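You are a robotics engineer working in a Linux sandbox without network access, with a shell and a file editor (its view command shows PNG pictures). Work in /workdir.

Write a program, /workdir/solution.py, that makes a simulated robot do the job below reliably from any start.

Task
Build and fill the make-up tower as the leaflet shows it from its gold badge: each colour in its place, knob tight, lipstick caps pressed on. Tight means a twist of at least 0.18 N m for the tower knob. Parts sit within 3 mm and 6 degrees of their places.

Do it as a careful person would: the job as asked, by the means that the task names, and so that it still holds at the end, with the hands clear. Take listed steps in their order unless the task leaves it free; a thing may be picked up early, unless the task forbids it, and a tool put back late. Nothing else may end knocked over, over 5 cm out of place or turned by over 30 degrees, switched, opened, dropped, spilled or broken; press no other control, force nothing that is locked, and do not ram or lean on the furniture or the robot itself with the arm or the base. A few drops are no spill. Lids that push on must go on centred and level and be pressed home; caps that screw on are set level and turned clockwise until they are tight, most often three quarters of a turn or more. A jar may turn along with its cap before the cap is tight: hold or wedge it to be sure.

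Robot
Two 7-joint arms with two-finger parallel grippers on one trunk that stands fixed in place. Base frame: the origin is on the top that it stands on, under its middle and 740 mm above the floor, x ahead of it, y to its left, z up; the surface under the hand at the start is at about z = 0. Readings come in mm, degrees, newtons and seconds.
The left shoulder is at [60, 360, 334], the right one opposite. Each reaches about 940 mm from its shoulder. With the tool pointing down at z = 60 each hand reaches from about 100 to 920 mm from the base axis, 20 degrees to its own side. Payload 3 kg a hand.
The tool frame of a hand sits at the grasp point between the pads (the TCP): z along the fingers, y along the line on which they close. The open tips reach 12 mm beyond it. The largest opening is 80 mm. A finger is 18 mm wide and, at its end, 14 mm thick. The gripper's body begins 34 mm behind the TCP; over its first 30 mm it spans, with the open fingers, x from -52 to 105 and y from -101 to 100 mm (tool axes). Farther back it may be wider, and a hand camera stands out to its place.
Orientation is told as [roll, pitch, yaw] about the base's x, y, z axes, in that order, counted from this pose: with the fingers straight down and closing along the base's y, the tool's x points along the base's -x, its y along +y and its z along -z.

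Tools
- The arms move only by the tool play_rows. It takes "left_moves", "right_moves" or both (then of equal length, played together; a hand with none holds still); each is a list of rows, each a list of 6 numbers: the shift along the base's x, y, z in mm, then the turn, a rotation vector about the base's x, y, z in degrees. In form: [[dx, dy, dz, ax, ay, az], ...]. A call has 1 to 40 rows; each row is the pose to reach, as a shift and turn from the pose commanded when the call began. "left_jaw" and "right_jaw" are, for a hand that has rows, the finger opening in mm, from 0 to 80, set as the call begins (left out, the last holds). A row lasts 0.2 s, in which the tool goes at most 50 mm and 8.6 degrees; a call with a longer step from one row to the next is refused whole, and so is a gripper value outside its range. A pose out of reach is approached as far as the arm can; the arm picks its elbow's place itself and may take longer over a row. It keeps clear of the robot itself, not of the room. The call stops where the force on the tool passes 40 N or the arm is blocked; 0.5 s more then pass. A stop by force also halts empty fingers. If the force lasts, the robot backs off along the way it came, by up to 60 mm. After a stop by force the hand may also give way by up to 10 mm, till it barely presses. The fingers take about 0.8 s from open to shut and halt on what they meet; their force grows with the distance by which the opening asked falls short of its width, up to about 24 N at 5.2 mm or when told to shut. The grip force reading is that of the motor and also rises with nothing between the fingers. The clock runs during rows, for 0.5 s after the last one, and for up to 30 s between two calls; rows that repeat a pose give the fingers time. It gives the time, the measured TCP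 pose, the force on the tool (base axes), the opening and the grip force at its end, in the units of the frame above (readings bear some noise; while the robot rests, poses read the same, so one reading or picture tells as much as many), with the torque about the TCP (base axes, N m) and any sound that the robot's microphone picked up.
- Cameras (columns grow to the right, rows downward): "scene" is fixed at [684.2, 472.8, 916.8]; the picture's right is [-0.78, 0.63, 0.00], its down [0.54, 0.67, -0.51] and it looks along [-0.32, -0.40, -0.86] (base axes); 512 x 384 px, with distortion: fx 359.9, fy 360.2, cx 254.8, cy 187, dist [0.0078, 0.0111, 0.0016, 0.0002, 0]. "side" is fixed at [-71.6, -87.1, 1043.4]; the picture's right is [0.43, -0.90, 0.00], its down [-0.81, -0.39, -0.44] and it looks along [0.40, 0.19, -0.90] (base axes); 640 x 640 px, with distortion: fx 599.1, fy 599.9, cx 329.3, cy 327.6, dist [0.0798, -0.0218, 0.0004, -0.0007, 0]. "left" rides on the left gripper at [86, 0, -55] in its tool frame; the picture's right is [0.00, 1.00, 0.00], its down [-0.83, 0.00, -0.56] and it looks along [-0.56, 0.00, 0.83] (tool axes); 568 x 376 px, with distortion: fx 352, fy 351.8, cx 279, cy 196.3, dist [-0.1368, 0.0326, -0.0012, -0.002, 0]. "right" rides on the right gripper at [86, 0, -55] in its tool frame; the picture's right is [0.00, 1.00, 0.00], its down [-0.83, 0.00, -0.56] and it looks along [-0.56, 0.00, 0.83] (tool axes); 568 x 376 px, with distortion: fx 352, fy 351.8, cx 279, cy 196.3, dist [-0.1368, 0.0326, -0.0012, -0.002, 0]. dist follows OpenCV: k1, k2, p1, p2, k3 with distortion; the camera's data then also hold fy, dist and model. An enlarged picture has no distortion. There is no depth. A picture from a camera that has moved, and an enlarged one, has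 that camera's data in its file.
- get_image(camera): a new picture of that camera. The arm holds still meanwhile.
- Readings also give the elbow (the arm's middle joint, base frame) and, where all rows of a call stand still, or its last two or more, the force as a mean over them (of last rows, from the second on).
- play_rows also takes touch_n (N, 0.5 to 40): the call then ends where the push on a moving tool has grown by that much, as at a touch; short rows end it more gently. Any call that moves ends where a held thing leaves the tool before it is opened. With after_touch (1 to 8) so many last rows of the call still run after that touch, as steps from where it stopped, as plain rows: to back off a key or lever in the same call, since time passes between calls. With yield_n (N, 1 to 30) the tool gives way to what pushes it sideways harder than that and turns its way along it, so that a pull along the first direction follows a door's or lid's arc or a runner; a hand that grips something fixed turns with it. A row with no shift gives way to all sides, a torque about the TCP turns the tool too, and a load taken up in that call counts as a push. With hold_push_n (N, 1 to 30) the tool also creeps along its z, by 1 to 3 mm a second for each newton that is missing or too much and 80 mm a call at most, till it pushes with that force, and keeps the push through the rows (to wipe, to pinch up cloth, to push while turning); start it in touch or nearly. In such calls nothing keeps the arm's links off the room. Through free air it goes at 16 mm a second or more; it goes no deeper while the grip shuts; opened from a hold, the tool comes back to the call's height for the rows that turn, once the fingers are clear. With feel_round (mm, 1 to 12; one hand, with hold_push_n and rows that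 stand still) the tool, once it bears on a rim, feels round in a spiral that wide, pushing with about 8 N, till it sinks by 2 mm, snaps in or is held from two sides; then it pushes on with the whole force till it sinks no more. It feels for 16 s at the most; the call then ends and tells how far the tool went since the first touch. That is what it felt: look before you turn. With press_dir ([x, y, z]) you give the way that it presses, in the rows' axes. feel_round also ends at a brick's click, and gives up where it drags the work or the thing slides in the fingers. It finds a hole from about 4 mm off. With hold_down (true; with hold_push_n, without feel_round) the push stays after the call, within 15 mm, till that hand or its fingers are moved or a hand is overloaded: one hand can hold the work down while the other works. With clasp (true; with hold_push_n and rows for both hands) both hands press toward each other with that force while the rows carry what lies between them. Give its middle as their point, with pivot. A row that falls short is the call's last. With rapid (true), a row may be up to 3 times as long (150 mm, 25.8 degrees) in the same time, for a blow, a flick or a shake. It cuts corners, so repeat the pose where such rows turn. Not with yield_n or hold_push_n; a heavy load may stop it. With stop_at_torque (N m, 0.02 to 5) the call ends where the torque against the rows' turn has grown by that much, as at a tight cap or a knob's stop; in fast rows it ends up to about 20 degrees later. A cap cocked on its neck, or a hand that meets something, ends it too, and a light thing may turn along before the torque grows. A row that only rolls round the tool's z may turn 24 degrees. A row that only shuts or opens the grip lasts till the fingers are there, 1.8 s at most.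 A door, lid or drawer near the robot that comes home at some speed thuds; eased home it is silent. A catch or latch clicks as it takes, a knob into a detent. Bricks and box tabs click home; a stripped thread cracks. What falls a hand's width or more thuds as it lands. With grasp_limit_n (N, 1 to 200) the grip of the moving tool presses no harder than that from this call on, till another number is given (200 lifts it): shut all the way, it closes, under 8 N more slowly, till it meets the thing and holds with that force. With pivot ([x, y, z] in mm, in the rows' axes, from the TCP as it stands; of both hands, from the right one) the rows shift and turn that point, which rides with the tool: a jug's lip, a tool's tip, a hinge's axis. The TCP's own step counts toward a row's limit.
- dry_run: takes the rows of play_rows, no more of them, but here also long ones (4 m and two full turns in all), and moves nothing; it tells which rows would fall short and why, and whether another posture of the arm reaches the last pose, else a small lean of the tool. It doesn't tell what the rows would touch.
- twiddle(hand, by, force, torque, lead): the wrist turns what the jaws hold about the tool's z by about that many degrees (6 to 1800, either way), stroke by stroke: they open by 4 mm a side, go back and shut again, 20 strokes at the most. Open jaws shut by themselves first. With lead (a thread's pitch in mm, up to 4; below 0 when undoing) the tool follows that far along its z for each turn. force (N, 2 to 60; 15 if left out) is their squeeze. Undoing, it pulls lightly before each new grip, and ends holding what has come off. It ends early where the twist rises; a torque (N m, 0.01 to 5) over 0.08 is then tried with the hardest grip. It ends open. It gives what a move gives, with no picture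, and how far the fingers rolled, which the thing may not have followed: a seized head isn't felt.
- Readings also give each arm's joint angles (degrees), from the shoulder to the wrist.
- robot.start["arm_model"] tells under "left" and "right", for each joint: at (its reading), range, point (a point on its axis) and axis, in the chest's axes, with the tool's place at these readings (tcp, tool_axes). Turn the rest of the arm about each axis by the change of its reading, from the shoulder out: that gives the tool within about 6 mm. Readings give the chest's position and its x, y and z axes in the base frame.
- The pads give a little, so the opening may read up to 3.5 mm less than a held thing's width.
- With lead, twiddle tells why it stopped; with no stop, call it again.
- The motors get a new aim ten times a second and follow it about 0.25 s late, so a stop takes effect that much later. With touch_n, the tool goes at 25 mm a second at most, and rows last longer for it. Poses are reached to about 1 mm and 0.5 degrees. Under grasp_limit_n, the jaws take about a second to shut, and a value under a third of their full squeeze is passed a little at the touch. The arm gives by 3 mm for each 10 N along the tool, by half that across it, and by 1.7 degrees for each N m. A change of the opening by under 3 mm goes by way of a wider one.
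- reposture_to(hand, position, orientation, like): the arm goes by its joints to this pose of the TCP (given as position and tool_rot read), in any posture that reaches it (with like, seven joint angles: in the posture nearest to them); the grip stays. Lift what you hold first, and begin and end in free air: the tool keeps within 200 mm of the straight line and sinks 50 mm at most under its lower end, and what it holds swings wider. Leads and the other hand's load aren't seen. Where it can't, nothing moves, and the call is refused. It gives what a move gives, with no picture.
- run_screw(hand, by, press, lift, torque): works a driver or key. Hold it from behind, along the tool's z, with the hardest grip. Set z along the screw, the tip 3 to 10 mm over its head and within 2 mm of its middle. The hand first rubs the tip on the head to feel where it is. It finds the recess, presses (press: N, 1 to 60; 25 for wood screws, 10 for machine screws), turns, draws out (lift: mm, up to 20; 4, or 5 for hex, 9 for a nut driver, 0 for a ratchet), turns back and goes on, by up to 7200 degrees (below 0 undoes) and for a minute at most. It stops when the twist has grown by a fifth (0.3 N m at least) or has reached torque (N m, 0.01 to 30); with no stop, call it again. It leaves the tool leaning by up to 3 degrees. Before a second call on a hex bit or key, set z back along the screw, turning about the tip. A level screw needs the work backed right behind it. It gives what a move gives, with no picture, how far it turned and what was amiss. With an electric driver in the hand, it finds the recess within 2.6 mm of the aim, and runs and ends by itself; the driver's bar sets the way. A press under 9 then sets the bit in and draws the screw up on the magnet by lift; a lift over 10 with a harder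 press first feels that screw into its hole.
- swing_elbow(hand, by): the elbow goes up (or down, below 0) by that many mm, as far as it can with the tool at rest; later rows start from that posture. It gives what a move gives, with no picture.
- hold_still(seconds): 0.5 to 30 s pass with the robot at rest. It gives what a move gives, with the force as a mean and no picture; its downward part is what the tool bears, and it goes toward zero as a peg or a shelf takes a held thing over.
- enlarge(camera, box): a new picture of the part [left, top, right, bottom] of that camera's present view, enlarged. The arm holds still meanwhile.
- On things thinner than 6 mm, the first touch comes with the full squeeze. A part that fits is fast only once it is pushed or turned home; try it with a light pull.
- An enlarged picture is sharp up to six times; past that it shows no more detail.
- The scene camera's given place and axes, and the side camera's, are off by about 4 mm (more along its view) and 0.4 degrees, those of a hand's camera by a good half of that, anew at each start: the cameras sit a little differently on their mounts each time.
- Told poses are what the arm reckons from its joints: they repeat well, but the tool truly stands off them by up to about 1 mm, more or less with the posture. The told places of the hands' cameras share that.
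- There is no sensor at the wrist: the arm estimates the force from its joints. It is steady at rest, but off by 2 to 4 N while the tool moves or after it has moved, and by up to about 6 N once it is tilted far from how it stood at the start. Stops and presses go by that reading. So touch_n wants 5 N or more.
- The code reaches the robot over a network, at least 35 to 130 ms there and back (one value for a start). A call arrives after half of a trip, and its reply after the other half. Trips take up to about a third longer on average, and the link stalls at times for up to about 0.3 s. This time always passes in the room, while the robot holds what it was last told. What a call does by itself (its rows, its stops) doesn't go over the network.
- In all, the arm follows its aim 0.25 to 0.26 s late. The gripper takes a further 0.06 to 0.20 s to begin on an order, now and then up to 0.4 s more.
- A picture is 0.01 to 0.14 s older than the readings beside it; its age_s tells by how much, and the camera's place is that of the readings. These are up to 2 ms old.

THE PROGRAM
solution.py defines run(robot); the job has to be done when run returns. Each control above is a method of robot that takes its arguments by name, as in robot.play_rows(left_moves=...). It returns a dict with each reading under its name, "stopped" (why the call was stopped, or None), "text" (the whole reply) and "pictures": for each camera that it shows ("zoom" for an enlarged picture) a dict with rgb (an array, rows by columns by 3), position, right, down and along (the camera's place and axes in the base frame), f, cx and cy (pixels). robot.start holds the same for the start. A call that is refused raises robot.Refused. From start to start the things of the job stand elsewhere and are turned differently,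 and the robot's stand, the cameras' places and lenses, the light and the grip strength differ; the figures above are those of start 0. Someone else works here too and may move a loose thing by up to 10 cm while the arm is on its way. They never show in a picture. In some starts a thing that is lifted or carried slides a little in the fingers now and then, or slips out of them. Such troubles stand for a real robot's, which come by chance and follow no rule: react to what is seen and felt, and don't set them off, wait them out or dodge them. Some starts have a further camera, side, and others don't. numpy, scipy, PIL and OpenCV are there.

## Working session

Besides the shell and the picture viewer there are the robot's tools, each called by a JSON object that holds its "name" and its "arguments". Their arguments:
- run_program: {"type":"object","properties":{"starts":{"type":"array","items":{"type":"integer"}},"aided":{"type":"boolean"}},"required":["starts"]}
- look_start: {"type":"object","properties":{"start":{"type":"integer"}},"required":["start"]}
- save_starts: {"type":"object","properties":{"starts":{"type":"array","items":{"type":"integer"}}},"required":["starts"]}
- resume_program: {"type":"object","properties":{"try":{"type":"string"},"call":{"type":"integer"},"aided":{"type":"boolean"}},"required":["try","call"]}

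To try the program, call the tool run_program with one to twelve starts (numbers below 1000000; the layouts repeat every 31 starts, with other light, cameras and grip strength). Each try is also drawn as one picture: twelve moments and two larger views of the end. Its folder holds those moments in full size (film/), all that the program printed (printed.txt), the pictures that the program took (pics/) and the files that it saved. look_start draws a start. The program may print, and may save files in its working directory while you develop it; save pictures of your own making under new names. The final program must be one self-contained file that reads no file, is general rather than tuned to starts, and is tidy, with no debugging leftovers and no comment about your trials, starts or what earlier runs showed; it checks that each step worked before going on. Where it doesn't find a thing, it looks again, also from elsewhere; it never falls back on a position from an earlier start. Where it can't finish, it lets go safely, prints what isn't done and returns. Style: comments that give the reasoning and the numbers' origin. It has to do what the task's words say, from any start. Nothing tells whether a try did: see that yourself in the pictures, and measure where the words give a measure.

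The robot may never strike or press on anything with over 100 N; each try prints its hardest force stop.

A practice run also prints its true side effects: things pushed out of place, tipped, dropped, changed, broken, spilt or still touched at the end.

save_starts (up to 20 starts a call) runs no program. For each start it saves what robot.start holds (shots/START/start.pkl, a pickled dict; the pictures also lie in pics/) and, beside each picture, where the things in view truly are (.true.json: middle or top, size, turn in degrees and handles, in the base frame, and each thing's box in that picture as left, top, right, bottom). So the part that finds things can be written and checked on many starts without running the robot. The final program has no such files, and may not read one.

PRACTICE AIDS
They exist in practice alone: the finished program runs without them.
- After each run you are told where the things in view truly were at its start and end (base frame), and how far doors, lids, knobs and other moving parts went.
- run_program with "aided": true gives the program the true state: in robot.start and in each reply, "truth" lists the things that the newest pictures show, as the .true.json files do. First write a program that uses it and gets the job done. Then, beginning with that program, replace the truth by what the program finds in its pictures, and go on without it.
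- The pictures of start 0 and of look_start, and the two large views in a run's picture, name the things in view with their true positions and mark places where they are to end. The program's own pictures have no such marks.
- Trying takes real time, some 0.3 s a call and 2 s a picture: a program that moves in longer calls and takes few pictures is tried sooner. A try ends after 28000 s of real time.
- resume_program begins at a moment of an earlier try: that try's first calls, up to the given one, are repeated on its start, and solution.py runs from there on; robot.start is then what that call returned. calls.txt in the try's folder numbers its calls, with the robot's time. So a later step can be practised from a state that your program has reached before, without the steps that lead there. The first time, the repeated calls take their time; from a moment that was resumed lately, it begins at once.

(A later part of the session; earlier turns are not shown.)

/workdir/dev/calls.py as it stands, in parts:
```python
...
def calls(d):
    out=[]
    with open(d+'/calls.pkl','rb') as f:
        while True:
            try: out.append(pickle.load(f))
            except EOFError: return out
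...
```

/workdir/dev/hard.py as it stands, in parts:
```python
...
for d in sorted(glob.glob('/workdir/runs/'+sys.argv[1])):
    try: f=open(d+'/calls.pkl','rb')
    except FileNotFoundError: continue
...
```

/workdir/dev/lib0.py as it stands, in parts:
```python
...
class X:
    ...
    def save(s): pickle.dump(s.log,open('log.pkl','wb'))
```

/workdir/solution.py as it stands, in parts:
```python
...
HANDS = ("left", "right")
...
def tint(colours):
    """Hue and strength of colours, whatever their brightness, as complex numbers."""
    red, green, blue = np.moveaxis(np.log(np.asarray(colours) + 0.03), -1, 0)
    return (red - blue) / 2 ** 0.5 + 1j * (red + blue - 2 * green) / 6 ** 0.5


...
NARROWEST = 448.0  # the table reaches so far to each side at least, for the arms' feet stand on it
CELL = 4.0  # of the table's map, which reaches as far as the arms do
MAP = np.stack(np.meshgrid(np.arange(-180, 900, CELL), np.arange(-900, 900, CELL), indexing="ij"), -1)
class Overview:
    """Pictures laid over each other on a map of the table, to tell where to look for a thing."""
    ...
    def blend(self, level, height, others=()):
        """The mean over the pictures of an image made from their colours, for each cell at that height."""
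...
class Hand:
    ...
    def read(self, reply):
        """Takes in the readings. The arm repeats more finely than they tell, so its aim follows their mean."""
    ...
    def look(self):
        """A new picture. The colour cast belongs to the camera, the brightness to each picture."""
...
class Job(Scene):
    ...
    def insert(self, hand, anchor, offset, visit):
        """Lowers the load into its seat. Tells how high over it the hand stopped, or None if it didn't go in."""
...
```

View /tmp/v.png

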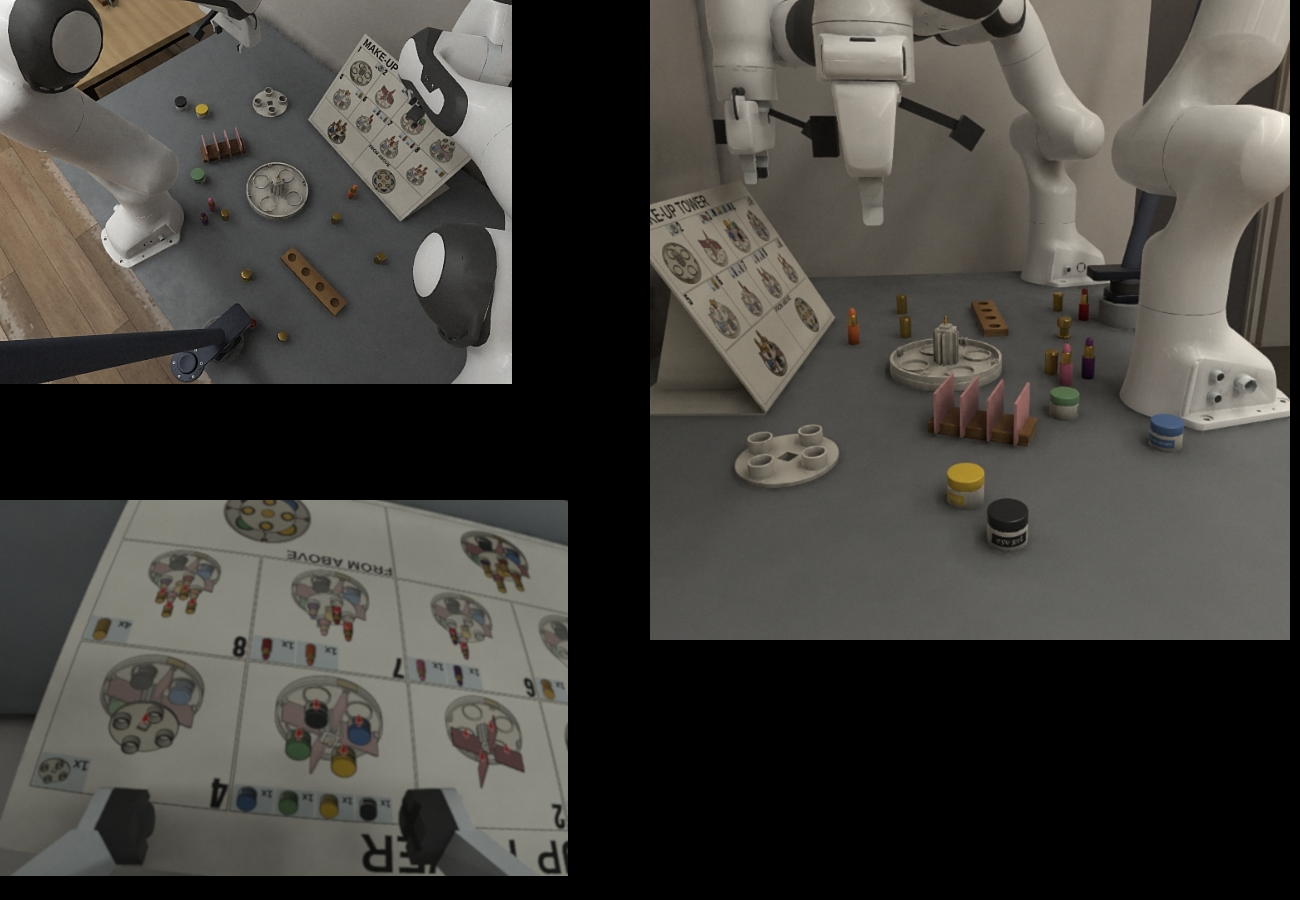

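```bash
cd /workdir; ls runs/037_start116/film runs/037_start116/pics | head -50 | tr '\n' ' '; cat dev/room.py | head -60; grep -n "def width" -A32 src/c_vision.py; grep -n NARROWEST src/*.py; python3 -c "
from PIL import Image, ImageDraw
import glob,json
fs=sorted(glob.glob('runs/037_start116/pics/0[0-3]*_right.png'))[1:7]
W=Image.new('RGB',(568*3,376*2))
for i,n in enumerate(fs):
    im=Image.open(n).convert('RGB'); ImageDraw.Draw(im).text((5,5),n[-13:],fill='yellow'); W.paste(im,(568*(i%3),376*(i//3))); print(n,json.load(open(n[:-3]+'json'))['position'])
W.save('/tmp/v.png')"
```

```text
runs/037_start116/film: 00_0s.png 01_61s.png 02_89s.png 03_135s.png 04_179s.png 05_254s.png 06_328s.png 07_464s.png 08_577s.png 09_796s.png 10_932s.png 11_1081s.png  runs/037_start116/pics: 000_left.json 000_left.png 000_right.json 000_right.png 000_scene.json 000_scene.png 000_side.json 000_side.png 005_left.json 005_left.png 008_left.json 008_left.png 012_left.json 012_left.png 015_left.json 015_left.png 020_right.json 020_right.png 023_right.json 023_right.png 027_right.json 027_right.png 030_right.json 030_right.png 036_right.json 036_right.png 040_right.json 040_right.png 048_left.json 048_left.png 050_left.json 050_left.png 058_left.json 058_left.png 060_left.json import pickle,numpy as np,cv2
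from mk import mont
def pr(p,P):
    A=np.array([p['right'],p['down'],p['along']]).T; q=(P-p['position'])@A
    x,y=q[...,0]/q[...,2],q[...,1]/q[...,2]; r=x*x+y*y; k=p['dist']; s=1+k[0]*r+k[1]*r*r
    u,v=x*s*p['f']+p['cx'],y*s*p['fy']+p['cy']; bad=(q[...,2]<0)|(r>1.5); u[bad]=-9; return u,v
ims=[]
for s,c in [(0,'scene'),(0,'side'),(1,'scene'),(1,'side'),(3,'scene'),(7,'scene'),(23,'scene'),(26,'scene')]:
    p=pickle.load(open(f'../shots/{s}/start.pkl','rb'))['pictures'][c]
    Y,X=np.meshgrid(np.arange(1000,-1000,-4.),np.arange(1100,-400,-4.))
    u,v=pr(p,np.stack([X,Y,0*X],-1)); im=cv2.remap(p['rgb'],u.astype('f4'),v.astype('f4'),1)
    for y in range(-800,1000,200): cv2.line(im,((1000-y)//4,0),((1000-y)//4,400),(90,160,90),1); cv2.putText(im,str(y),((1000-y)//4,372),0,.35,(255,255,0))
    for x in range(-200,1100,200): cv2.line(im,(0,(1100-x)//4),(500,(1100-x)//4),(90,160,90),1); cv2.putText(im,str(x),(0,(1100-x)//4),0,.35,(255,255,0))
    cv2.putText(im,f'{s}{c}',(200,15),0,.5,(255,255,0)); ims.append(im)
mont(ims,3,s=1.1)
396:    def width(self, side):
397-        """How far it is clear to that side: to a straight step from the table to a wall, or as far as is seen."""
398-        levels = np.dstack([self.blend(lambda colours: np.log(colours[..., k] + 0.03), 0) for k in range(3)])
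399-        levels = np.ma.masked_invalid(levels[np.abs(MAP[:, 0, 0] - 330) < 230, ::side])
400-        steps, ys = levels[:, 4:] - levels[:, :-4], side * MAP[0, ::side, 1][2:-2]
401-        seen = (steps[..., 0].count(0) > 0.4 * len(steps)) & (ys > NARROWEST - 20)
402-        # The table's ends give steps of 0.15 and more, shadows and the pictures' seams 0.09 at the most.
403-        sizes = np.linalg.norm(np.ma.median(steps, 0).filled(0), axis=1) * seen
404-        edge = np.argmax(sizes > max(0.12, 0.7 * sizes.max()))
405-        beyond = np.ma.median(levels[:, edge + 5:edge + 15].reshape(-1, 3), 0).filled(0)
406-        note("width", side, ys[edge], sizes.max(), ys[seen].max(), abs(tint(np.exp(beyond))))
407-        if sizes.max() > 0.12 and abs(tint(np.exp(beyond))) < 0.23:  # the floor, being wood, has a stronger hue
408-            return ys[edge] + CELL
409-        return ys[seen].max(initial=NARROWEST)
410-
411-    def find(self, shape, paint, poses, others, tries=4):
412-        """Scores and poses of the likeliest places of a shape that rests in one of these poses."""
413-        paints = {solid.paint for solid in shape}
414-        clue = "white" if "white" in paints and slant(poses[0]) > 45 else paint  # a fallen pot shows little lid
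415-        coloured = [solid for solid in placed(poses[0], shape) if solid.paint == clue]
416-        middle = np.mean([solid.pose[:3, 3] for solid in coloured], 0)
417-        radius = max((np.abs(solid.pose[:2, 3] - middle[:2]) + np.abs(solid.pose[:2, :3]) @ solid.half).max()
418-                     for solid in coloured)
419-        found = []
420-        for spot in self.spots(clue, 10 * round(middle[2] / 10), radius, tries, others):
421-            trials = [shift(*spot) @ pose for pose in poses]
422-            pictures = nearest(self.pictures, trials[0], 3)
423-            pose = settle(pictures, shape, trials[::2], 28 + radius / 4, others, 2.2 + radius / 60)
424-            if len(poses) > 1 and (match(pictures, shape, pose, others) or 0) > 0.1:
425-                spot = (pose @ inverse(poses[0]))[:2, 3]
426-                pose = settle(pictures, shape, [shift(*spot) @ rest for rest in poses], 5, others, 2.2)
427-            point = carried(pose @ inverse(poses[0]), [[*middle[:2], 10]])
428-            if clearance(point, np.zeros(1), others) > min(radius, 19) - 8 - 10 * (slant(pose) > 45):
src/c_vision.py:321:NARROWEST = 448.0  # the table reaches so far to each side at least, for the arms' feet stand on it
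src/c_vision.py:401:        seen = (steps[..., 0].count(0) > 0.4 * len(steps)) & (ys > NARROWEST - 20)
src/c_vision.py:409:        return ys[seen].max(initial=NARROWEST)
src/f_scene.py:54:        self.walls = [wall(side, NARROWEST) for side in (-1, 1)]
runs/037_start116/pics/020_right.png [440.7, -349.8, 479.6]
runs/037_start116/pics/023_right.png [400.2, -30.7, 479.7]
runs/037_start116/pics/027_right.png [230.2, -110.8, 450.0]
runs/037_start116/pics/030_right.png [251.1, -170.8, 429.8]
runs/037_start116/pics/036_right.png [552.5, 204.1, 224.8]
```

View /tmp/v.png

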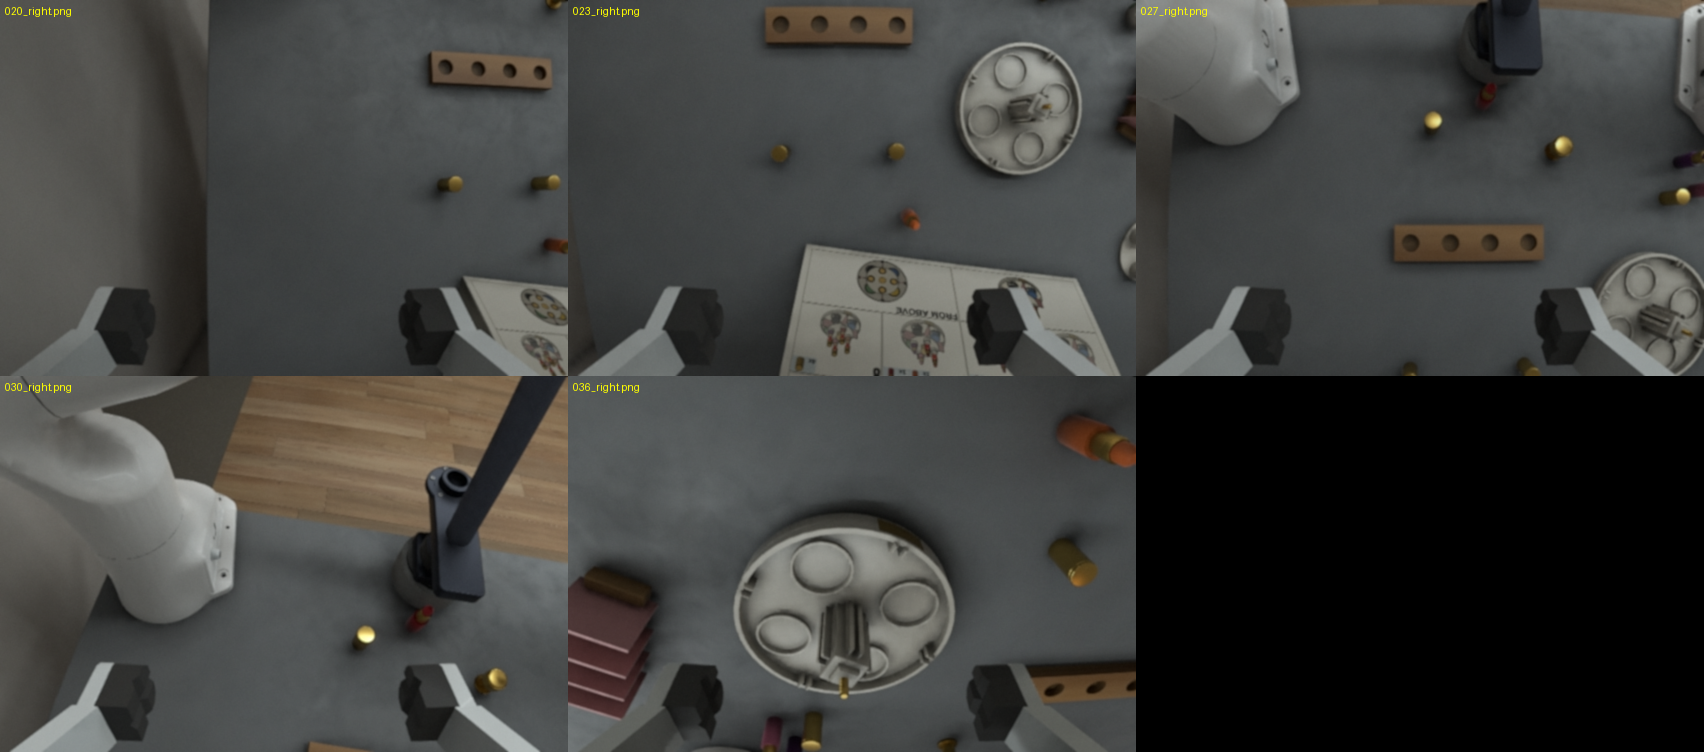

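```bash
cd /workdir; cat dev/rep.py; sed -n 315,396p src/c_vision.py; grep -H ' width ' runs/03[2347]_*/notes.txt | sed 's/runs\///; s/\/notes.txt:[0-9]* width//' | awk '{split($1,a,"start"); printf "%d %s %s %s %s %s %s\n", a[2]%31,$1,$2,$3,$4,$5,$6}' | sort -n | paste - - | column -t | head -70
```

```text
from common import *
from calls import calls
class Run:
    """Pictures of a logged run, as the program saw them."""
    def __init__(s,pat):
        s.d=glob.glob(f'/workdir/runs/{pat}')[0]; s.C={n:(name,k,r) for n,name,k,r in calls(s.d)}
        s.states={int(os.path.basename(f)[6:10]):pickle.load(open(f,'rb')) for f in glob.glob(s.d+'/state_*.pkl')}
    def state(s,n):
        ks=[k for k in s.states if k<=n]; return s.states[max(ks) if ks else min(s.states)]
    def job(s,n):
        d=s.state(n)
        class Rb: start=d['start']; Refused=RuntimeError
        job=Job(Rb)
        job.things=[Thing(t['kind'],t['pose']) for t in d['things']]
        for x,t in zip(job.things,d['things']): x.on=job.all('base')[0] if t.get('seated') else None if t.get('on') is None else job.things[t['on']]
        for x,t in zip(job.things,d['things']): x.seated=t.get('fixed',x.root().kind=='base' and x.on is not None)
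        job.base=job.all('base')[0]; job.walls=[Solid(*w) for w in d.get('walls',[])]
        if not hasattr(s,'cal'):
            s.cal={}
            for h in job.hands:
                ns=[n for n,(name,k,r) in s.C.items() if name=='get_image' and k['camera']==h.name]
                if len(ns) and min(s.C)<5:
                    P=[s.pic(n,job) for n in ns[:12]]; h.width=80; h.calibrate(P[:5]); s.cal[h.name]=dict(mount=h.mount,greys=h.greys,offsets=h.offsets)
                else: s.cal[h.name]={k:d['hands'][HANDS.index(h.name)][k] for k in('mount','greys','offsets')}
        for h in job.hands: vars(h).update({k:(list(v) if k!='mount' else v) for k,v in s.cal[h.name].items()})
        return job
    def pic(s,n,job=None):
        job=job or s.job(n); name,k,r=s.C[n]; h=job.hands[HANDS.index(k['camera'])]
        m=max(i for i in s.C if i<n and 'left_position' in s.C[i][2]); h.read(s.C[m][2])
        class Rb: get_image=staticmethod(lambda **k: r)
        h.robot=Rb; p=h.look(); p.rgb=r['pictures'][h.name]['rgb']; p.tool=h.pose; p.hand=h.name; p.n=n; p.width=h.width
        p.truth=truth_things(r['truth']) if r.get('truth') else None; p.raw=r.get('truth')
        return p
def draw(p,items,others=(),s=2,crop=None):
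    im=cv2.resize((255*(p.rgb/255.)**.75).astype(np.uint8),None,fx=s,fy=s,interpolation=cv2.INTER_CUBIC)
    for shape,pose in items:
        o=Outline(p,shape,pose,list(others)); px=p.pixels(carried(pose,o.points))
        if not o.count: continue
        f=o.found(px[None],o.normals*np.maximum(.6*o.scale,1.3)[:,None])[0]
        for (u,v),x in zip((px+.5)*s-.5,f): cv2.circle(im,(int(round(u)),int(round(v))),0 if s<3 else 1,(0,255,0) if x>.2 else (255,255,0) if x>-.1 else (255,0,0),-1)
    if crop: im=im[int(crop[1]*s):int(crop[3]*s),int(crop[0]*s):int(crop[2]*s)].copy()
    cv2.putText(im,str(p.n),(3,15),0,.5,(255,255,0),1); return im
def near(p,kind,pose): return min((q for k,q in p.truth if k==kind),key=lambda q:np.linalg.norm(q[:3,3]-pose[:3,3]))
        shifts = np.vstack([disc(radius, step) + [0, 0, z] for z in np.arange(-radius, radius + 1, step)])
        pose = search(pictures, shape, [place @ tilt @ inverse(middle) for tilt in tilts], shifts, others, step)
        place = pose @ middle
    return fit(pictures, shape, pose, others, (10, 10, 10, 10, 10, 10))[0]


NARROWEST = 448.0  # the table reaches so far to each side at least, for the arms' feet stand on it
CELL = 4.0  # of the table's map, which reaches as far as the arms do
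MAP = np.stack(np.meshgrid(np.arange(-180, 900, CELL), np.arange(-900, 900, CELL), indexing="ij"), -1)


class Overview:
    """Pictures laid over each other on a map of the table, to tell where to look for a thing."""

    def __init__(self, pictures):
        self.pictures, self.lookups = pictures, {}
        # The table is grey; the floor and the furniture round it are wood.
        plain = self.blend(lambda colours: np.abs(tint(colours)) < 0.2, 0)
        cells = cv2.findNonZero((blurred(np.nan_to_num(plain), 15) > 0.8).astype(np.uint8))
        self.table = np.zeros(MAP.shape[:2], np.uint8)
        if cells is not None:
            cv2.fillConvexPoly(self.table, cv2.convexHull(cells), 1)
        floor = blurred(np.nan_to_num(1 - plain), 45) > 0.58 * blurred(np.isfinite(plain), 45) + 0.01
        self.table &= 1 - cv2.dilate(floor.astype(np.uint8), np.ones((5, 5)))

    def blend(self, level, height, others=()):
        """The mean over the pictures of an image made from their colours, for each cell at that height."""
        if height not in self.lookups:
            points = np.dstack([MAP, np.full(MAP.shape[:2], height)])
            self.lookups[height] = [picture.pixels(points).astype(np.float32) for picture in self.pictures]
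        total, views = np.zeros((2, *MAP.shape[:2]))
        for picture, pixels in zip(self.pictures, self.lookups[height]):
            shown = picture.inside(pixels) & (picture.at(pixels, picture.cover(others)) < 0.5)
            total += shown * picture.at(pixels, level(picture.colours).astype(np.float32))
            views += shown
        return total / np.where(views > 0, views, np.nan)

    def spots(self, paint, height, radius, count, others):
        """The free places on the table where a patch of that paint and size stands out most."""
        def level(colours):
            bright = np.log(colours.min(-1) + 0.03)
            if paint == "black":  # a black lid may shine like the table, but its rim is always dark
                darker = cv2.GaussianBlur(bright, (0, 0), 3) - bright
                return 8 * np.clip(darker - 0.04, 0, 0.2) * likeness(colours, paint)
            return bright if paint == "white" else likeness(colours, paint)

        levels = np.where(self.table, self.blend(level, height, others), np.nan)
        if paint == "white":  # what is lighter than its surroundings counts, what is darker may be a hollow in it
            levels = (levels - blurred(np.nan_to_num(levels), 60) / (blurred(np.isfinite(levels), 60) + 1e-3)).clip(0)
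        levels = np.nan_to_num(levels)
        line = np.arange(-int(radius / CELL) - 2, int(radius / CELL) + 3) * CELL / (1.2 * radius)
        dome = np.clip(1 - line ** 2 - line[:, None] ** 2, 0, 1)
        inner, outer = cv2.filter2D(levels, -1, dome / dome.sum()), blurred(levels, max(5, radius / 3))
        # It has to stand out on seven sides of eight: a neighbour may be alike, but a line isn't a patch.
        sides = [np.roll(outer, np.round(turn(z=45 * k)[:2, 0] * (1.3 * radius + 12) / CELL).astype(int), (0, 1))
                 for k in range(8)]
        patch = inner - np.sort(sides, 0)[-2]
        peaks = (inner == cv2.dilate(inner, np.ones((len(line) // 2 | 1,) * 2))) & (patch > 0.015)
        if not peaks.any():
            return []
        # A patch that hugs something else is more likely its shadow.
        room = clearance(np.c_[MAP[peaks], np.full(peaks.sum(), 10)][:, None], np.zeros(1), others, min(radius, 25))
        order = np.argsort(-patch[peaks] * room ** 2)
        return MAP[peaks][order[room[order] > 5][:count]]

    def leaflet(self):
        """The leaflet's pose, from its foot: a straight step to white, 420 long and no longer."""
        level = self.blend(lambda colours: np.log(colours.min(-1) + 0.03), 0)
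        steps = np.nan_to_num(np.clip(np.roll(level, -1, 0) - np.roll(level, 1, 0), -0.3, 0.3))
        along = np.arange(-300, 301, CELL)
        best, pose = 0, None
        for yaw in range(-30, 31):
            kernel = np.zeros((91, len(along)), np.float32)
            cells = carried(turn(z=yaw), np.c_[0 * along, along, 0 * along])[:, :2] / CELL
            rows, columns = np.round(cells + np.array(kernel.shape) // 2).astype(int).T
            kernel[rows, columns] = np.where(np.abs(along) < 210, 1, -1)
            scores = cv2.filter2D(steps, -1, kernel, borderType=cv2.BORDER_CONSTANT) * (MAP[..., 0] > 300)
            if scores.max() > best:
                best, pose = scores.max(), shift(*MAP.reshape(-1, 2)[scores.argmax()]) @ turn(z=yaw)
        return pose if best > 10 else None

    def width(self, side):bash: column: command not found
```

```bash
cd /workdir; cat > dev/t66.py <<'E'
# profiles of the table's ends in all logged surveys
import sys,glob,pickle,os,numpy as np
sys.path.insert(0,'/workdir')
import solution as S
from solution import *
S.note=lambda *a:None
out={}
for d in sorted(glob.glob('/workdir/runs/0[23]*_start*')):
    if not os.path.exists(d+'/calls.pkl') or int(os.path.basename(d)[:3])<int(sys.argv[1]): continue
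    sts=sorted(glob.glob(d+'/state_*.pkl'))
    if not sts or 'orient' not in sts[0]: continue
    st=pickle.load(open(sts[0],'rb'))
    class Rb: start=st['start']; Refused=RuntimeError
    job=Job(Rb); f=open(d+'/calls.pkl','rb'); P={'left':[],'right':[]}
    while True:
        n,name,k,r=pickle.load(f)
        if n>st['n']: break
        if 'left_position' in r: last=r
        if name=='get_image':
            h=job.hands[HANDS.index(k['camera'])]; h.read(last)
            class R2: get_image=staticmethod(lambda **k: r)
            h.robot=R2; P[h.name].append(h.look())
    ov=Overview(P['left']+P['right'])
    levels=np.dstack([ov.blend(lambda colours: np.log(colours[..., k] + 0.03), 0) for k in range(3)])
    out[os.path.basename(d)]=levels.astype(np.float16)
pickle.dump(out,open('/tmp/levels.pkl','wb')); print(len(out))
E
time OMP_NUM_THREADS=1 python3 dev/t66.py 28; ls runs | cut -c1-3 | uniq -c | tail -14
```

```text
55
      1 024
      4 025
      2 026
      1 027
      1 028
      6 029
     12 030
     12 031
      4 032
     12 033
     12 034
     12 035
      1 036
      3 037
real	0m28.944s
user	0m23.814s
sys	0m2.778s
```

```bash
cd /workdir; cat > dev/t67.py <<'E'
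import sys,pickle,numpy as np,cv2
sys.path.insert(0,'/workdir')
from solution import *
L=pickle.load(open('/tmp/levels.pkl','rb'))
rows=[]
for name in sorted(L,key=lambda n:(int(n.split('start')[1])%31,n)):
    lay=int(name.split('start')[1])%31; line=f'{lay:2d} {name[:3]}_{name.split("start")[1]:>3}'
    for side in(-1,1):
        levels=np.ma.masked_invalid(L[name].astype(float)[np.abs(MAP[:,0,0]-330)<230,::side])
        steps,ys=levels[:,4:]-levels[:,:-4],side*MAP[0,::side,1][2:-2]
        seen=(steps[...,0].count(0)>0.4*len(steps))&(ys>NARROWEST-20)
        sizes=np.linalg.norm(np.ma.median(steps,0).filled(0),axis=1)*seen
        edge=np.argmax(sizes>max(0.12,0.7*sizes.max()))
        beyond=np.ma.median(levels[:,edge+5:edge+15].reshape(-1,3),0).filled(0)
        w=ys[edge]+CELL if sizes.max()>0.12 and abs(tint(np.exp(beyond)))<0.23 else ys[seen].max(initial=NARROWEST)
        pk=[k for k in range(3,len(ys)-3) if sizes[k]>0.06 and sizes[k]==sizes[k-3:k+4].max()]
        line+=f' | w={w:.0f} '+' '.join(f'{ys[k]:.0f}:{sizes[k]:.2f}' for k in pk[:5])
    print(line)
E
python3 dev/t67.py
```

```text
 0 033_ 31 | w=600 600:0.38 620:0.20 676:0.18 | w=772 452:0.07 700:1.03 764:3.24
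 0 037_124 | w=596 596:0.37 628:0.19 676:0.19 | w=772 452:0.08 700:0.99 764:3.52
 1 034_ 94 | w=648 648:0.27 676:0.15 692:0.14 720:0.17 | w=768 652:1.13 720:1.48 752:1.67
 2 030_ 33 | w=648 648:0.26 672:0.14 720:0.15 780:0.08 | w=808 648:1.03 712:1.21 740:1.59 780:0.19
 2 031_ 33 | w=648 648:0.23 680:0.16 724:0.14 | w=772 648:1.05 712:2.10 728:1.86
 2 034_ 95 | w=648 648:0.23 668:0.15 692:0.14 724:0.15 | w=776 648:0.99 716:1.95 732:1.90 748:1.57
 3 030_ 34 | w=448 452:0.50 472:0.20 520:0.28 540:0.29 | w=784 500:0.06 784:0.20
 3 034_ 96 | w=448 444:0.29 520:0.28 544:0.28 576:0.07 | w=776 492:0.06
 4 033_ 35 | w=644 644:0.23 672:0.15 720:0.16 | w=772 648:0.91 716:1.50 744:1.56
 5 033_ 36 | w=648 648:0.25 728:0.15 | w=772 652:1.00 724:1.19 752:1.62
 6 030_ 37 | w=648 648:0.31 676:0.16 728:0.15 | w=804 648:1.04 716:1.17 748:1.56 784:0.14
 6 031_ 37 | w=648 644:0.26 692:0.15 724:0.16 | w=772 648:1.06 716:1.58 744:1.58
 6 034_ 99 | w=648 644:0.32 672:0.19 724:0.16 | w=772 652:1.27 720:2.30 736:2.23
 7 030_ 38 | w=788 488:0.07 | w=808 452:0.87 504:0.08 556:1.48 784:0.12
 7 031_ 38 | w=752 484:0.08 | w=772 452:0.75 508:0.07 556:1.49
 7 033_ 38 | w=752 484:0.08 | w=772 452:0.79 512:0.07 556:1.53
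 7 037_131 | w=752 496:0.08 | w=772 448:1.27 500:0.10 548:1.61
 8 032_ 39 | w=648 648:0.27 680:0.16 720:0.15 | w=772 652:1.12 720:1.72 736:1.60 752:1.60
 8 033_ 70 | w=652 652:0.29 676:0.17 704:0.14 728:0.14 | w=772 652:1.14 720:1.43 752:1.58
 9 030_ 40 | w=788 492:0.10 | w=808 448:1.12 552:1.60 784:0.12
 9 034_102 | w=748 492:0.12 | w=768 452:1.02 508:0.06 552:1.62
10 032_ 41 | w=704 700:0.13 724:0.13 748:0.12 | w=772 600:0.70 672:0.37 696:1.64
10 034_103 | w=712 708:0.14 | w=768 596:0.47 672:0.59 692:1.57
11 030_ 42 | w=644 640:0.28 668:0.15 716:0.16 768:0.06 | w=808 656:1.02 724:1.48 752:1.61 780:0.10
11 034_104 | w=652 648:0.29 672:0.14 688:0.13 708:0.14 732:0.16 | w=772 648:1.18 720:2.11 736:1.82
12 032_ 43 | w=752  | w=772 456:0.88 512:0.07 556:1.59
12 033_ 74 | w=748  | w=772 452:0.95 512:0.07 552:1.66
13 030_ 44 | w=788 436:0.06 496:0.10 | w=804 500:0.92 604:1.58 788:0.07
13 034_106 | w=752 432:0.09 496:0.07 | w=768 500:1.07 560:0.07 600:1.66
14 030_ 45 | w=648 644:0.17 672:0.14 720:0.15 | w=808 652:0.72 716:1.61 748:1.52 788:0.13
14 034_107 | w=652 648:0.32 676:0.17 692:0.17 724:0.16 | w=772 652:1.14 716:1.30 748:1.62
15 030_ 46 | w=500 500:0.78 568:0.24 592:0.24 632:0.06 | w=808 432:0.11 800:1.11
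15 034_108 | w=496 500:0.69 560:0.24 588:0.26 | w=772 440:0.08
16 031_ 47 | w=648 648:0.28 696:0.14 720:0.16 | w=768 656:1.07 724:2.28 740:1.73 756:1.60
16 034_109 | w=648 644:0.25 668:0.15 696:0.13 720:0.16 | w=768 648:0.93 716:1.91 732:1.68 748:1.58
17 030_ 48 | w=788 492:0.07 744:0.12 788:0.10 | w=808 544:0.89 648:1.63 780:0.11
17 034_110 | w=748 436:0.10 748:0.08 | w=772 548:1.02 648:1.60
18 031_ 49 | w=648 644:0.19 672:0.15 724:0.14 | w=772 648:0.80 720:1.46 736:1.61 752:1.53
19 033_ 81 | w=548 548:0.62 572:0.17 604:0.21 632:0.20 | w=772 748:1.33
20 031_ 51 | w=600 604:0.49 640:0.21 684:0.21 748:0.06 | w=772 696:1.67 764:3.12
20 033_ 51 | w=600 600:0.51 632:0.22 684:0.20 | w=768 692:1.66 764:3.20
21 031_ 52 | w=748 448:0.09 748:0.09 | w=772 548:0.92 648:1.65
22 033_ 53 | w=648 648:0.22 672:0.16 724:0.16 | w=772 652:1.01 720:1.83 736:1.76
23 030_ 54 | w=448 448:0.52 472:0.21 536:0.31 | w=808 784:0.07
23 037_116 | w=508 440:0.16 512:0.25 544:0.29 576:0.08 | w=772 
24 030_ 55 | w=552 548:0.67 596:0.19 636:0.20 | w=808 752:1.15 788:0.70 808:0.08
24 031_ 55 | w=552 548:0.53 592:0.20 636:0.22 | w=768 752:1.15
24 032_ 55 | w=552 548:0.55 576:0.16 604:0.20 636:0.21 | w=768 752:1.13
25 031_ 56 | w=544 544:0.55 588:0.24 628:0.23 | w=768 744:1.32
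25 033_ 56 | w=544 544:0.55 588:0.24 628:0.23 | w=776 748:1.26
26 031_ 57 | w=648 644:0.31 720:0.17 | w=768 656:1.26 724:2.61 740:2.48 756:1.67
27 031_ 58 | w=596 592:0.45 632:0.19 676:0.19 | w=768 700:1.28 764:2.59
28 031_ 59 | w=752 748:0.09 | w=772 552:0.87 648:1.61
29 033_ 60 | w=752 496:0.20 548:0.66 588:0.20 632:0.22 | w=776 744:1.42
30 033_ 61 | w=652 648:0.23 676:0.16 728:0.16 | w=772 652:0.93 720:0.97 748:1.59
```

```bash
cd /workdir; cat > dev/t68.py <<'E'
import sys,pickle,numpy as np,cv2
sys.path.insert(0,'/workdir')
from solution import *
L=pickle.load(open('/tmp/levels.pkl','rb'))
ims=[]
for name in sorted(L,key=lambda n:(int(n.split('start')[1])%31,n)):
    lay=int(name.split('start')[1])%31; line=f'{lay:2d} {name[:3]}_{name.split("start")[1]:>3}'
    info={}
    for side in(-1,1):
        levels=np.ma.masked_invalid(L[name].astype(float)[np.abs(MAP[:,0,0]-330)<230,::side])
        steps,ys=levels[:,4:]-levels[:,:-4],side*MAP[0,::side,1][2:-2]
        seen=(steps[...,0].count(0)>0.4*len(steps))&(ys>NARROWEST-20)
        sizes=np.linalg.norm(np.ma.median(steps,0).filled(0),axis=1)*seen
        info[side]=levels,ys,sizes
    sure={s:(info[s][1][np.argmax(info[s][2]>.4)]+4 if info[s][2].max()>.4 else None) for s in(-1,1)}
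    ends={s:sure[s] or (1300-sure[-s] if sure[-s] else 450 if s<0 else 850) for s in(-1,1)}
    for side in(-1,1):
        levels,ys,sizes=info[side]; edge=np.argmin(np.abs(ys-ends[side]))
        t=[tint(np.exp(np.ma.median(levels[:,edge+a:edge+b].reshape(-1,3),0).filled(0))) for a,b in((-12,-2),(5,15),(15,25))]
        line+=f' | sure {sure[side]} end {ends[side]:.0f} '+' '.join(f'{abs(x):.2f}@{np.degrees(np.angle(x)):4.0f}' for x in t)
    print(line)
    if name in('033_start60','037_start116','034_start96','034_start103','033_start56','034_start102'):
        im=np.nan_to_num(np.exp(L[name].astype(float))); ims.append(cv2.putText((np.clip(im*.5,0,1)**.7*255).astype(np.uint8)[::-1,::-1].copy(),name,(5,15),0,.5,(255,255,0)))
from PIL import Image
Image.fromarray(np.vstack([np.hstack(ims[:3]),np.hstack(ims[3:6])])).save('/tmp/v.png')
E
python3 dev/t68.py
```

```text
 0 033_ 31 | sure None end 604 0.01@-173 0.08@  -1 0.06@  -3 | sure 696.0 end 696 0.01@ 171 0.39@  -4 0.39@  -5
 0 037_124 | sure None end 604 0.01@ 170 0.08@   2 0.07@   1 | sure 696.0 end 696 0.01@ 161 0.39@  -4 0.39@  -6
 1 034_ 94 | sure None end 652 0.01@  43 0.09@   4 0.08@   3 | sure 648.0 end 648 0.00@ 178 0.41@  -5 0.42@  -6
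 2 030_ 33 | sure None end 656 0.02@ 170 0.08@   2 0.06@   2 | sure 644.0 end 644 0.01@ 175 0.37@  -4 0.39@  -5
 2 031_ 33 | sure None end 656 0.00@-156 0.08@  -1 0.07@  -2 | sure 644.0 end 644 0.01@ 169 0.38@  -4 0.38@  -5
 2 034_ 95 | sure None end 656 0.01@-174 0.07@   0 0.06@  -1 | sure 644.0 end 644 0.01@-160 0.38@  -5 0.38@  -5
 3 030_ 34 | sure 448.0 end 448 0.00@ 176 0.17@  -2 0.11@   1 | sure None end 852 0.02@-175 0.00@   0 0.00@   0
 3 034_ 96 | sure None end 450 0.01@-160 0.11@  -1 0.10@  -2 | sure None end 850 0.01@ 160 0.00@   0 0.00@   0
 4 033_ 35 | sure None end 656 0.01@-166 0.08@  -0 0.06@  -2 | sure 644.0 end 644 0.01@-158 0.36@  -5 0.37@  -6
 5 033_ 36 | sure None end 652 0.00@-167 0.08@   2 0.07@   1 | sure 648.0 end 648 0.01@ 128 0.38@  -3 0.39@  -4
 6 030_ 37 | sure None end 656 0.01@ 142 0.08@   4 0.07@   4 | sure 644.0 end 644 0.01@ 172 0.38@  -4 0.38@  -4
 6 031_ 37 | sure None end 656 0.01@-177 0.07@   2 0.06@   0 | sure 644.0 end 644 0.01@ 164 0.39@  -4 0.39@  -5
 6 034_ 99 | sure None end 652 0.00@ -90 0.08@  -1 0.07@  -2 | sure 648.0 end 648 0.00@  79 0.42@  -5 0.43@  -6
 7 030_ 38 | sure None end 848 0.01@  31 0.00@   0 0.00@   0 | sure 452.0 end 452 0.00@ 171 0.36@  -5 0.36@  -4
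 7 031_ 38 | sure None end 848 0.00@   0 0.00@   0 0.00@   0 | sure 452.0 end 452 0.00@ 158 0.35@  -4 0.34@  -3
 7 033_ 38 | sure None end 848 0.00@   0 0.00@   0 0.00@   0 | sure 452.0 end 452 0.01@ 155 0.35@  -3 0.34@  -3
 7 037_131 | sure None end 856 0.00@   0 0.00@   0 0.00@   0 | sure 444.0 end 444 0.00@-174 0.38@  -5 0.38@  -4
 8 032_ 39 | sure None end 652 0.01@ 155 0.08@   1 0.07@   1 | sure 648.0 end 648 0.01@ 163 0.37@  -4 0.39@  -5
 8 033_ 70 | sure None end 652 0.00@ 119 0.09@   2 0.08@   1 | sure 648.0 end 648 0.01@ 167 0.37@  -4 0.39@  -5
 9 030_ 40 | sure None end 856 0.00@-131 0.00@   0 0.00@   0 | sure 444.0 end 444 0.00@ 109 0.39@  -5 0.39@  -4
 9 034_102 | sure None end 852 0.00@   0 0.00@   0 0.00@   0 | sure 448.0 end 448 0.00@ 170 0.38@  -4 0.36@  -3
10 032_ 41 | sure None end 704 0.00@  -5 0.08@  -0 0.07@  -0 | sure 596.0 end 596 0.01@ 171 0.38@  -4 0.40@  -5
10 034_103 | sure None end 708 0.00@  49 0.08@  -1 0.07@   1 | sure 592.0 end 592 0.01@-165 0.35@  -5 0.36@  -5
11 030_ 42 | sure None end 652 0.01@-156 0.08@  -1 0.07@  -1 | sure 648.0 end 648 0.01@-150 0.41@  -5 0.40@  -6
11 034_104 | sure None end 652 0.01@ -31 0.10@  -2 0.08@  -2 | sure 648.0 end 648 0.01@ 150 0.43@  -5 0.42@  -6
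12 032_ 43 | sure None end 848 0.00@   0 0.00@   0 0.00@   0 | sure 452.0 end 452 0.01@ 169 0.37@  -4 0.35@  -3
12 033_ 74 | sure None end 852 0.00@   0 0.00@   0 0.00@   0 | sure 448.0 end 448 0.00@ 162 0.39@  -4 0.38@  -4
13 030_ 44 | sure None end 804 0.00@ -48 0.00@   0 0.00@   0 | sure 496.0 end 496 0.00@ 168 0.37@  -4 0.37@  -4
13 034_106 | sure None end 804 0.01@ -88 0.00@   0 0.00@   0 | sure 496.0 end 496 0.00@  96 0.39@  -3 0.40@  -4
14 030_ 45 | sure None end 656 0.01@  40 0.09@   2 0.07@   2 | sure 644.0 end 644 0.02@-177 0.34@  -4 0.35@  -4
14 034_107 | sure None end 656 0.01@-165 0.08@  -2 0.06@  -2 | sure 644.0 end 644 0.01@ 180 0.38@  -5 0.39@  -6
15 030_ 46 | sure 500.0 end 500 0.01@ 178 0.12@   0 0.10@  -0 | sure 796.0 end 796 0.01@ 161 0.38@  -4 0.00@   0
15 034_108 | sure 496.0 end 496 0.00@ -69 0.13@  -3 0.10@  -1 | sure None end 804 0.01@ 180 0.00@   0 0.00@   0
16 031_ 47 | sure None end 648 0.01@-167 0.08@  -1 0.07@  -0 | sure 652.0 end 652 0.01@-179 0.38@  -4 0.38@  -6
16 034_109 | sure None end 656 0.01@-137 0.08@  -3 0.07@  -4 | sure 644.0 end 644 0.00@ 142 0.38@  -4 0.40@  -4
17 030_ 48 | sure None end 756 0.00@   2 0.09@   1 0.09@  -2 | sure 544.0 end 544 0.01@ 175 0.36@  -4 0.38@  -4
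17 034_110 | sure None end 752 0.00@   1 0.08@  -3 0.00@   0 | sure 548.0 end 548 0.01@ 123 0.38@  -5 0.39@  -4
18 031_ 49 | sure None end 652 0.00@-137 0.08@  -3 0.06@  -3 | sure 648.0 end 648 0.01@-174 0.36@  -4 0.38@  -6
19 033_ 81 | sure 548.0 end 548 0.00@ -37 0.11@   0 0.08@  -0 | sure 748.0 end 748 0.01@ 174 0.34@  -2 0.00@   0
20 031_ 51 | sure 600.0 end 600 0.01@  83 0.11@   4 0.08@   6 | sure 696.0 end 696 0.00@  89 0.48@  -5 0.44@  -5
20 033_ 51 | sure 600.0 end 600 0.01@ 160 0.10@   0 0.07@   2 | sure 696.0 end 696 0.01@  64 0.48@  -5 0.45@  -6
21 031_ 52 | sure None end 752 0.01@-144 0.07@  -2 0.00@   0 | sure 548.0 end 548 0.01@-177 0.38@  -4 0.39@  -5
22 033_ 53 | sure None end 656 0.01@-179 0.07@   1 0.06@   1 | sure 644.0 end 644 0.01@ 145 0.37@  -3 0.37@  -4
23 030_ 54 | sure 448.0 end 448 0.01@  95 0.16@   1 0.10@   2 | sure None end 852 0.02@-176 0.00@   0 0.00@   0
23 037_116 | sure None end 450 0.01@ 125 0.11@   1 0.09@   3 | sure None end 850 0.00@   0 0.00@   0 0.00@   0
24 030_ 55 | sure 552.0 end 552 0.00@-159 0.11@  -1 0.08@   1 | sure 748.0 end 748 0.01@-161 0.39@  -4 0.42@  -4
24 031_ 55 | sure 552.0 end 552 0.00@-153 0.10@  -0 0.08@   1 | sure 748.0 end 748 0.01@-175 0.37@  -4 0.00@   0
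24 032_ 55 | sure 552.0 end 552 0.00@-142 0.10@  -1 0.08@   1 | sure 748.0 end 748 0.01@-176 0.39@  -5 0.00@   0
25 031_ 56 | sure 544.0 end 544 0.01@-123 0.10@  -4 0.07@  -5 | sure 740.0 end 740 0.01@ 175 0.38@  -4 0.00@   0
25 033_ 56 | sure 544.0 end 544 0.01@-122 0.10@  -4 0.07@  -5 | sure 740.0 end 740 0.01@ 177 0.38@  -3 0.27@  -3
26 031_ 57 | sure None end 648 0.00@ 156 0.08@   2 0.07@   2 | sure 652.0 end 652 0.01@ 163 0.40@  -4 0.41@  -5
27 031_ 58 | sure 596.0 end 596 0.00@ 148 0.09@   2 0.07@   2 | sure 696.0 end 696 0.01@ 173 0.38@  -4 0.37@  -4
28 031_ 59 | sure None end 756 0.00@ 179 0.07@   3 0.00@   0 | sure 544.0 end 544 0.01@ 169 0.37@  -5 0.37@  -4
29 033_ 60 | sure 548.0 end 548 0.15@  50 0.23@  28 0.21@  32 | sure 740.0 end 740 0.00@-160 0.40@  -5 0.28@  -3
30 033_ 61 | sure None end 656 0.01@ 171 0.08@  -1 0.07@  -2 | sure 644.0 end 644 0.01@-156 0.38@  -5 0.38@  -5
```

View /tmp/v.png

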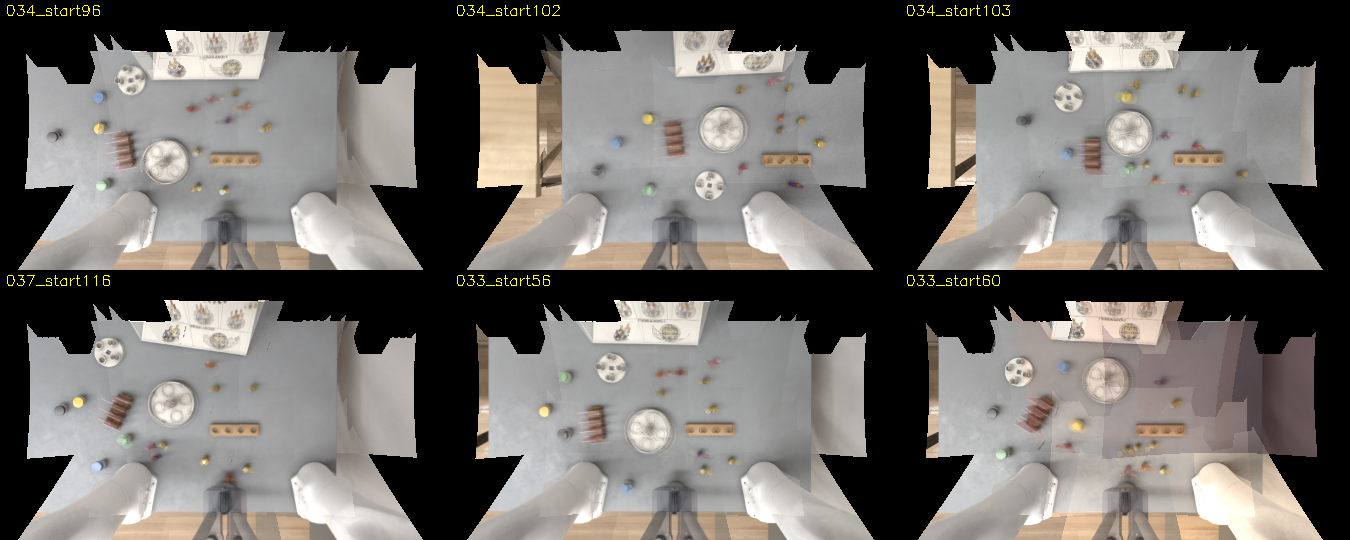

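```bash
cd /workdir; sed -n 1,110p src/c_vision.py
```

```text
# ---------------------------------------------------------------- pictures

# Red, green and blue of faces that look up, in parts of the table's grey, as measured in pictures.
PAINTS = {"table": (0.85, 0.85, 0.85), "white": (1.6, 1.53, 1.43), "shine": (0.6, 0.6, 0.6), "pad": (0.25, 0.25, 0.25),
          "gold": (1.2, 0.93, 0.42), "fin": (1.6, 1.0, 0.94), "wood": (1.3, 0.9, 0.6), "dark wood": (0.8, 0.55, 0.4),
          "black": (0.5, 0.5, 0.5), "yellow": (1.87, 1.57, 0.6), "green": (1.13, 1.43, 1.08),
          "blue": (0.92, 1.13, 1.47), "purple": (0.8, 0.46, 0.8), "pink": (1.5, 0.9, 1.04),
          "orange": (1.55, 0.87, 0.52), "red": (1.3, 0.45, 0.46), None: (np.nan,) * 3}


def tint(colours):
    """Hue and strength of colours, whatever their brightness, as complex numbers."""
    red, green, blue = np.moveaxis(np.log(np.asarray(colours) + 0.03), -1, 0)
    return (red - blue) / 2 ** 0.5 + 1j * (red + blue - 2 * green) / 6 ** 0.5


def likeness(colours, paint):
    """From 0 to 1, how much the colours look like the paint. Shine and blur weaken a hue but keep it."""
    seen = tint(colours)
    if paint in ("white", "black"):
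        return np.clip((0.25 - np.abs(seen)) / 0.1, 0, 1)
    wanted = tint(PAINTS[paint])
    seen = seen * np.conj(wanted) / abs(wanted)
    strong = np.clip(2.5 * seen.real / abs(wanted) - 0.5, 0, 1)
    return strong * np.exp(-(seen.imag / (0.03 + 0.2 * np.abs(seen))) ** 2)


def table_grey(rgb):
    """The middle one of the colours without much hue, which is the table's."""
    sample = rgb[::4, ::4].reshape(-1, 3) + 1.0
    plain = np.abs(tint(sample)) < 0.22
    return np.median(sample[plain] if plain.any() else sample, 0)


def camera_pose(data):
    pose = shift(*data["position"])
    pose[:3, :3] = Rotation.from_matrix(np.column_stack([data["right"], data["down"], data["along"]])).as_matrix()
    return pose


class Picture:
    """One picture of a hand camera, in parts of the table's grey. `riders` are the fingers and their load."""

    def __init__(self, data, grey, camera, riders):
        self.camera, self.riders = camera, riders
        self.focal = np.array([data["f"], data.get("fy", data["f"])])
        self.centre = np.array([data["cx"], data["cy"]])
        self.lens = np.array(data.get("dist", np.zeros(5)), float)
        self.size = np.array(data["rgb"].shape[1::-1])
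        self.colours = cv2.GaussianBlur((data["rgb"] / grey).astype(np.float32), (0, 0), 0.7)

    def without(self, count):
        """The same picture, with the last so many riders no longer taken to hide anything."""
        bare = copy(self)
        bare.riders = self.riders[:-count]
        return bare

    def pixels(self, points, camera=None):
        camera = self.camera if camera is None else camera
        local = (points - camera[:3, 3]) @ camera[:3, :3]
        x, y = np.moveaxis(np.clip(local[..., :2] / np.maximum(local[..., 2:], 1), -1.5, 1.5), -1, 0)
        k1, k2, p1, p2, k3 = self.lens
        square = x * x + y * y
        radial = 1 + square * (k1 + square * (k2 + square * k3))
        bent = np.stack([x * radial + 2 * p1 * x * y + p2 * (square + 2 * x * x),
                         y * radial + 2 * p2 * x * y + p1 * (square + 2 * y * y)], -1)
        return bent * self.focal + self.centre

    def inside(self, pixels, margin=3):
        return ((pixels > margin) & (pixels < self.size - 1 - margin)).all(-1)

    def at(self, pixels, image=None):
        """The colours, or another image's values, at a table of pixels."""
        return cv2.remap(self.colours if image is None else image, pixels.astype(np.float32), None,
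                         cv2.INTER_LINEAR, borderMode=cv2.BORDER_REPLICATE)

    def cover(self, solids):
        """An image that is one where the fingers or these solids are."""
        image = np.zeros(self.size[::-1], np.float32)
        for solid in [*self.riders, *solids]:
            rim = np.exp(2j * np.pi * np.arange(12) / 12) if solid.round else (1 + 1j) * 1j ** np.arange(4)
            corners = np.c_[np.tile(np.c_[rim.real, rim.imag], (2, 1)), np.repeat([-1, 1], len(rim))] * solid.half
            corners = carried(solid.pose, corners)
            if ((corners - self.camera[:3, 3]) @ self.camera[:3, 2] > 20).all():
                cv2.fillConvexPoly(image, cv2.convexHull(self.pixels(corners).astype(np.int32)), 1)
        return cv2.dilate(image, np.ones((5, 5)))

    def shows(self, points, others=()):
        """Which of the points are in the picture and not hidden."""
        eye = self.camera[:3, 3]
        hidden = cast(eye, unit(points - eye), [*self.riders, *others])[2] < np.linalg.norm(points - eye, axis=1)
        return self.inside(self.pixels(points)) & ~hidden

    def strange(self, points, paint, others):
        """How much each point shows the paint although nothing known has it there; below zero if it doesn't."""
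        eye, solids, pixels = self.camera[:3, 3], [*self.riders, *others], self.pixels(points)
        which, _, depth = cast(eye, unit(points - eye), solids)
        known = np.array([solid.paint in (paint, None) for solid in solids] + [False])[which]
        level = likeness(self.colours, paint) * (self.colours.max(-1) < 0.6 if paint == "black" else 1)
        seen = self.at(pixels[None], cv2.GaussianBlur(level.astype(np.float32), (0, 0), 4))[0]
        return (seen - 0.3) * (self.inside(pixels) & (depth > np.linalg.norm(points - eye, axis=1)) & ~known)


# ---------------------------------------------------------------- matching shapes to pictures

def edges(solid, eye, spacing):
    """Rows of point, direction and the way to the rounded corner, along the solid's edges."""
    def line(start, end):
```

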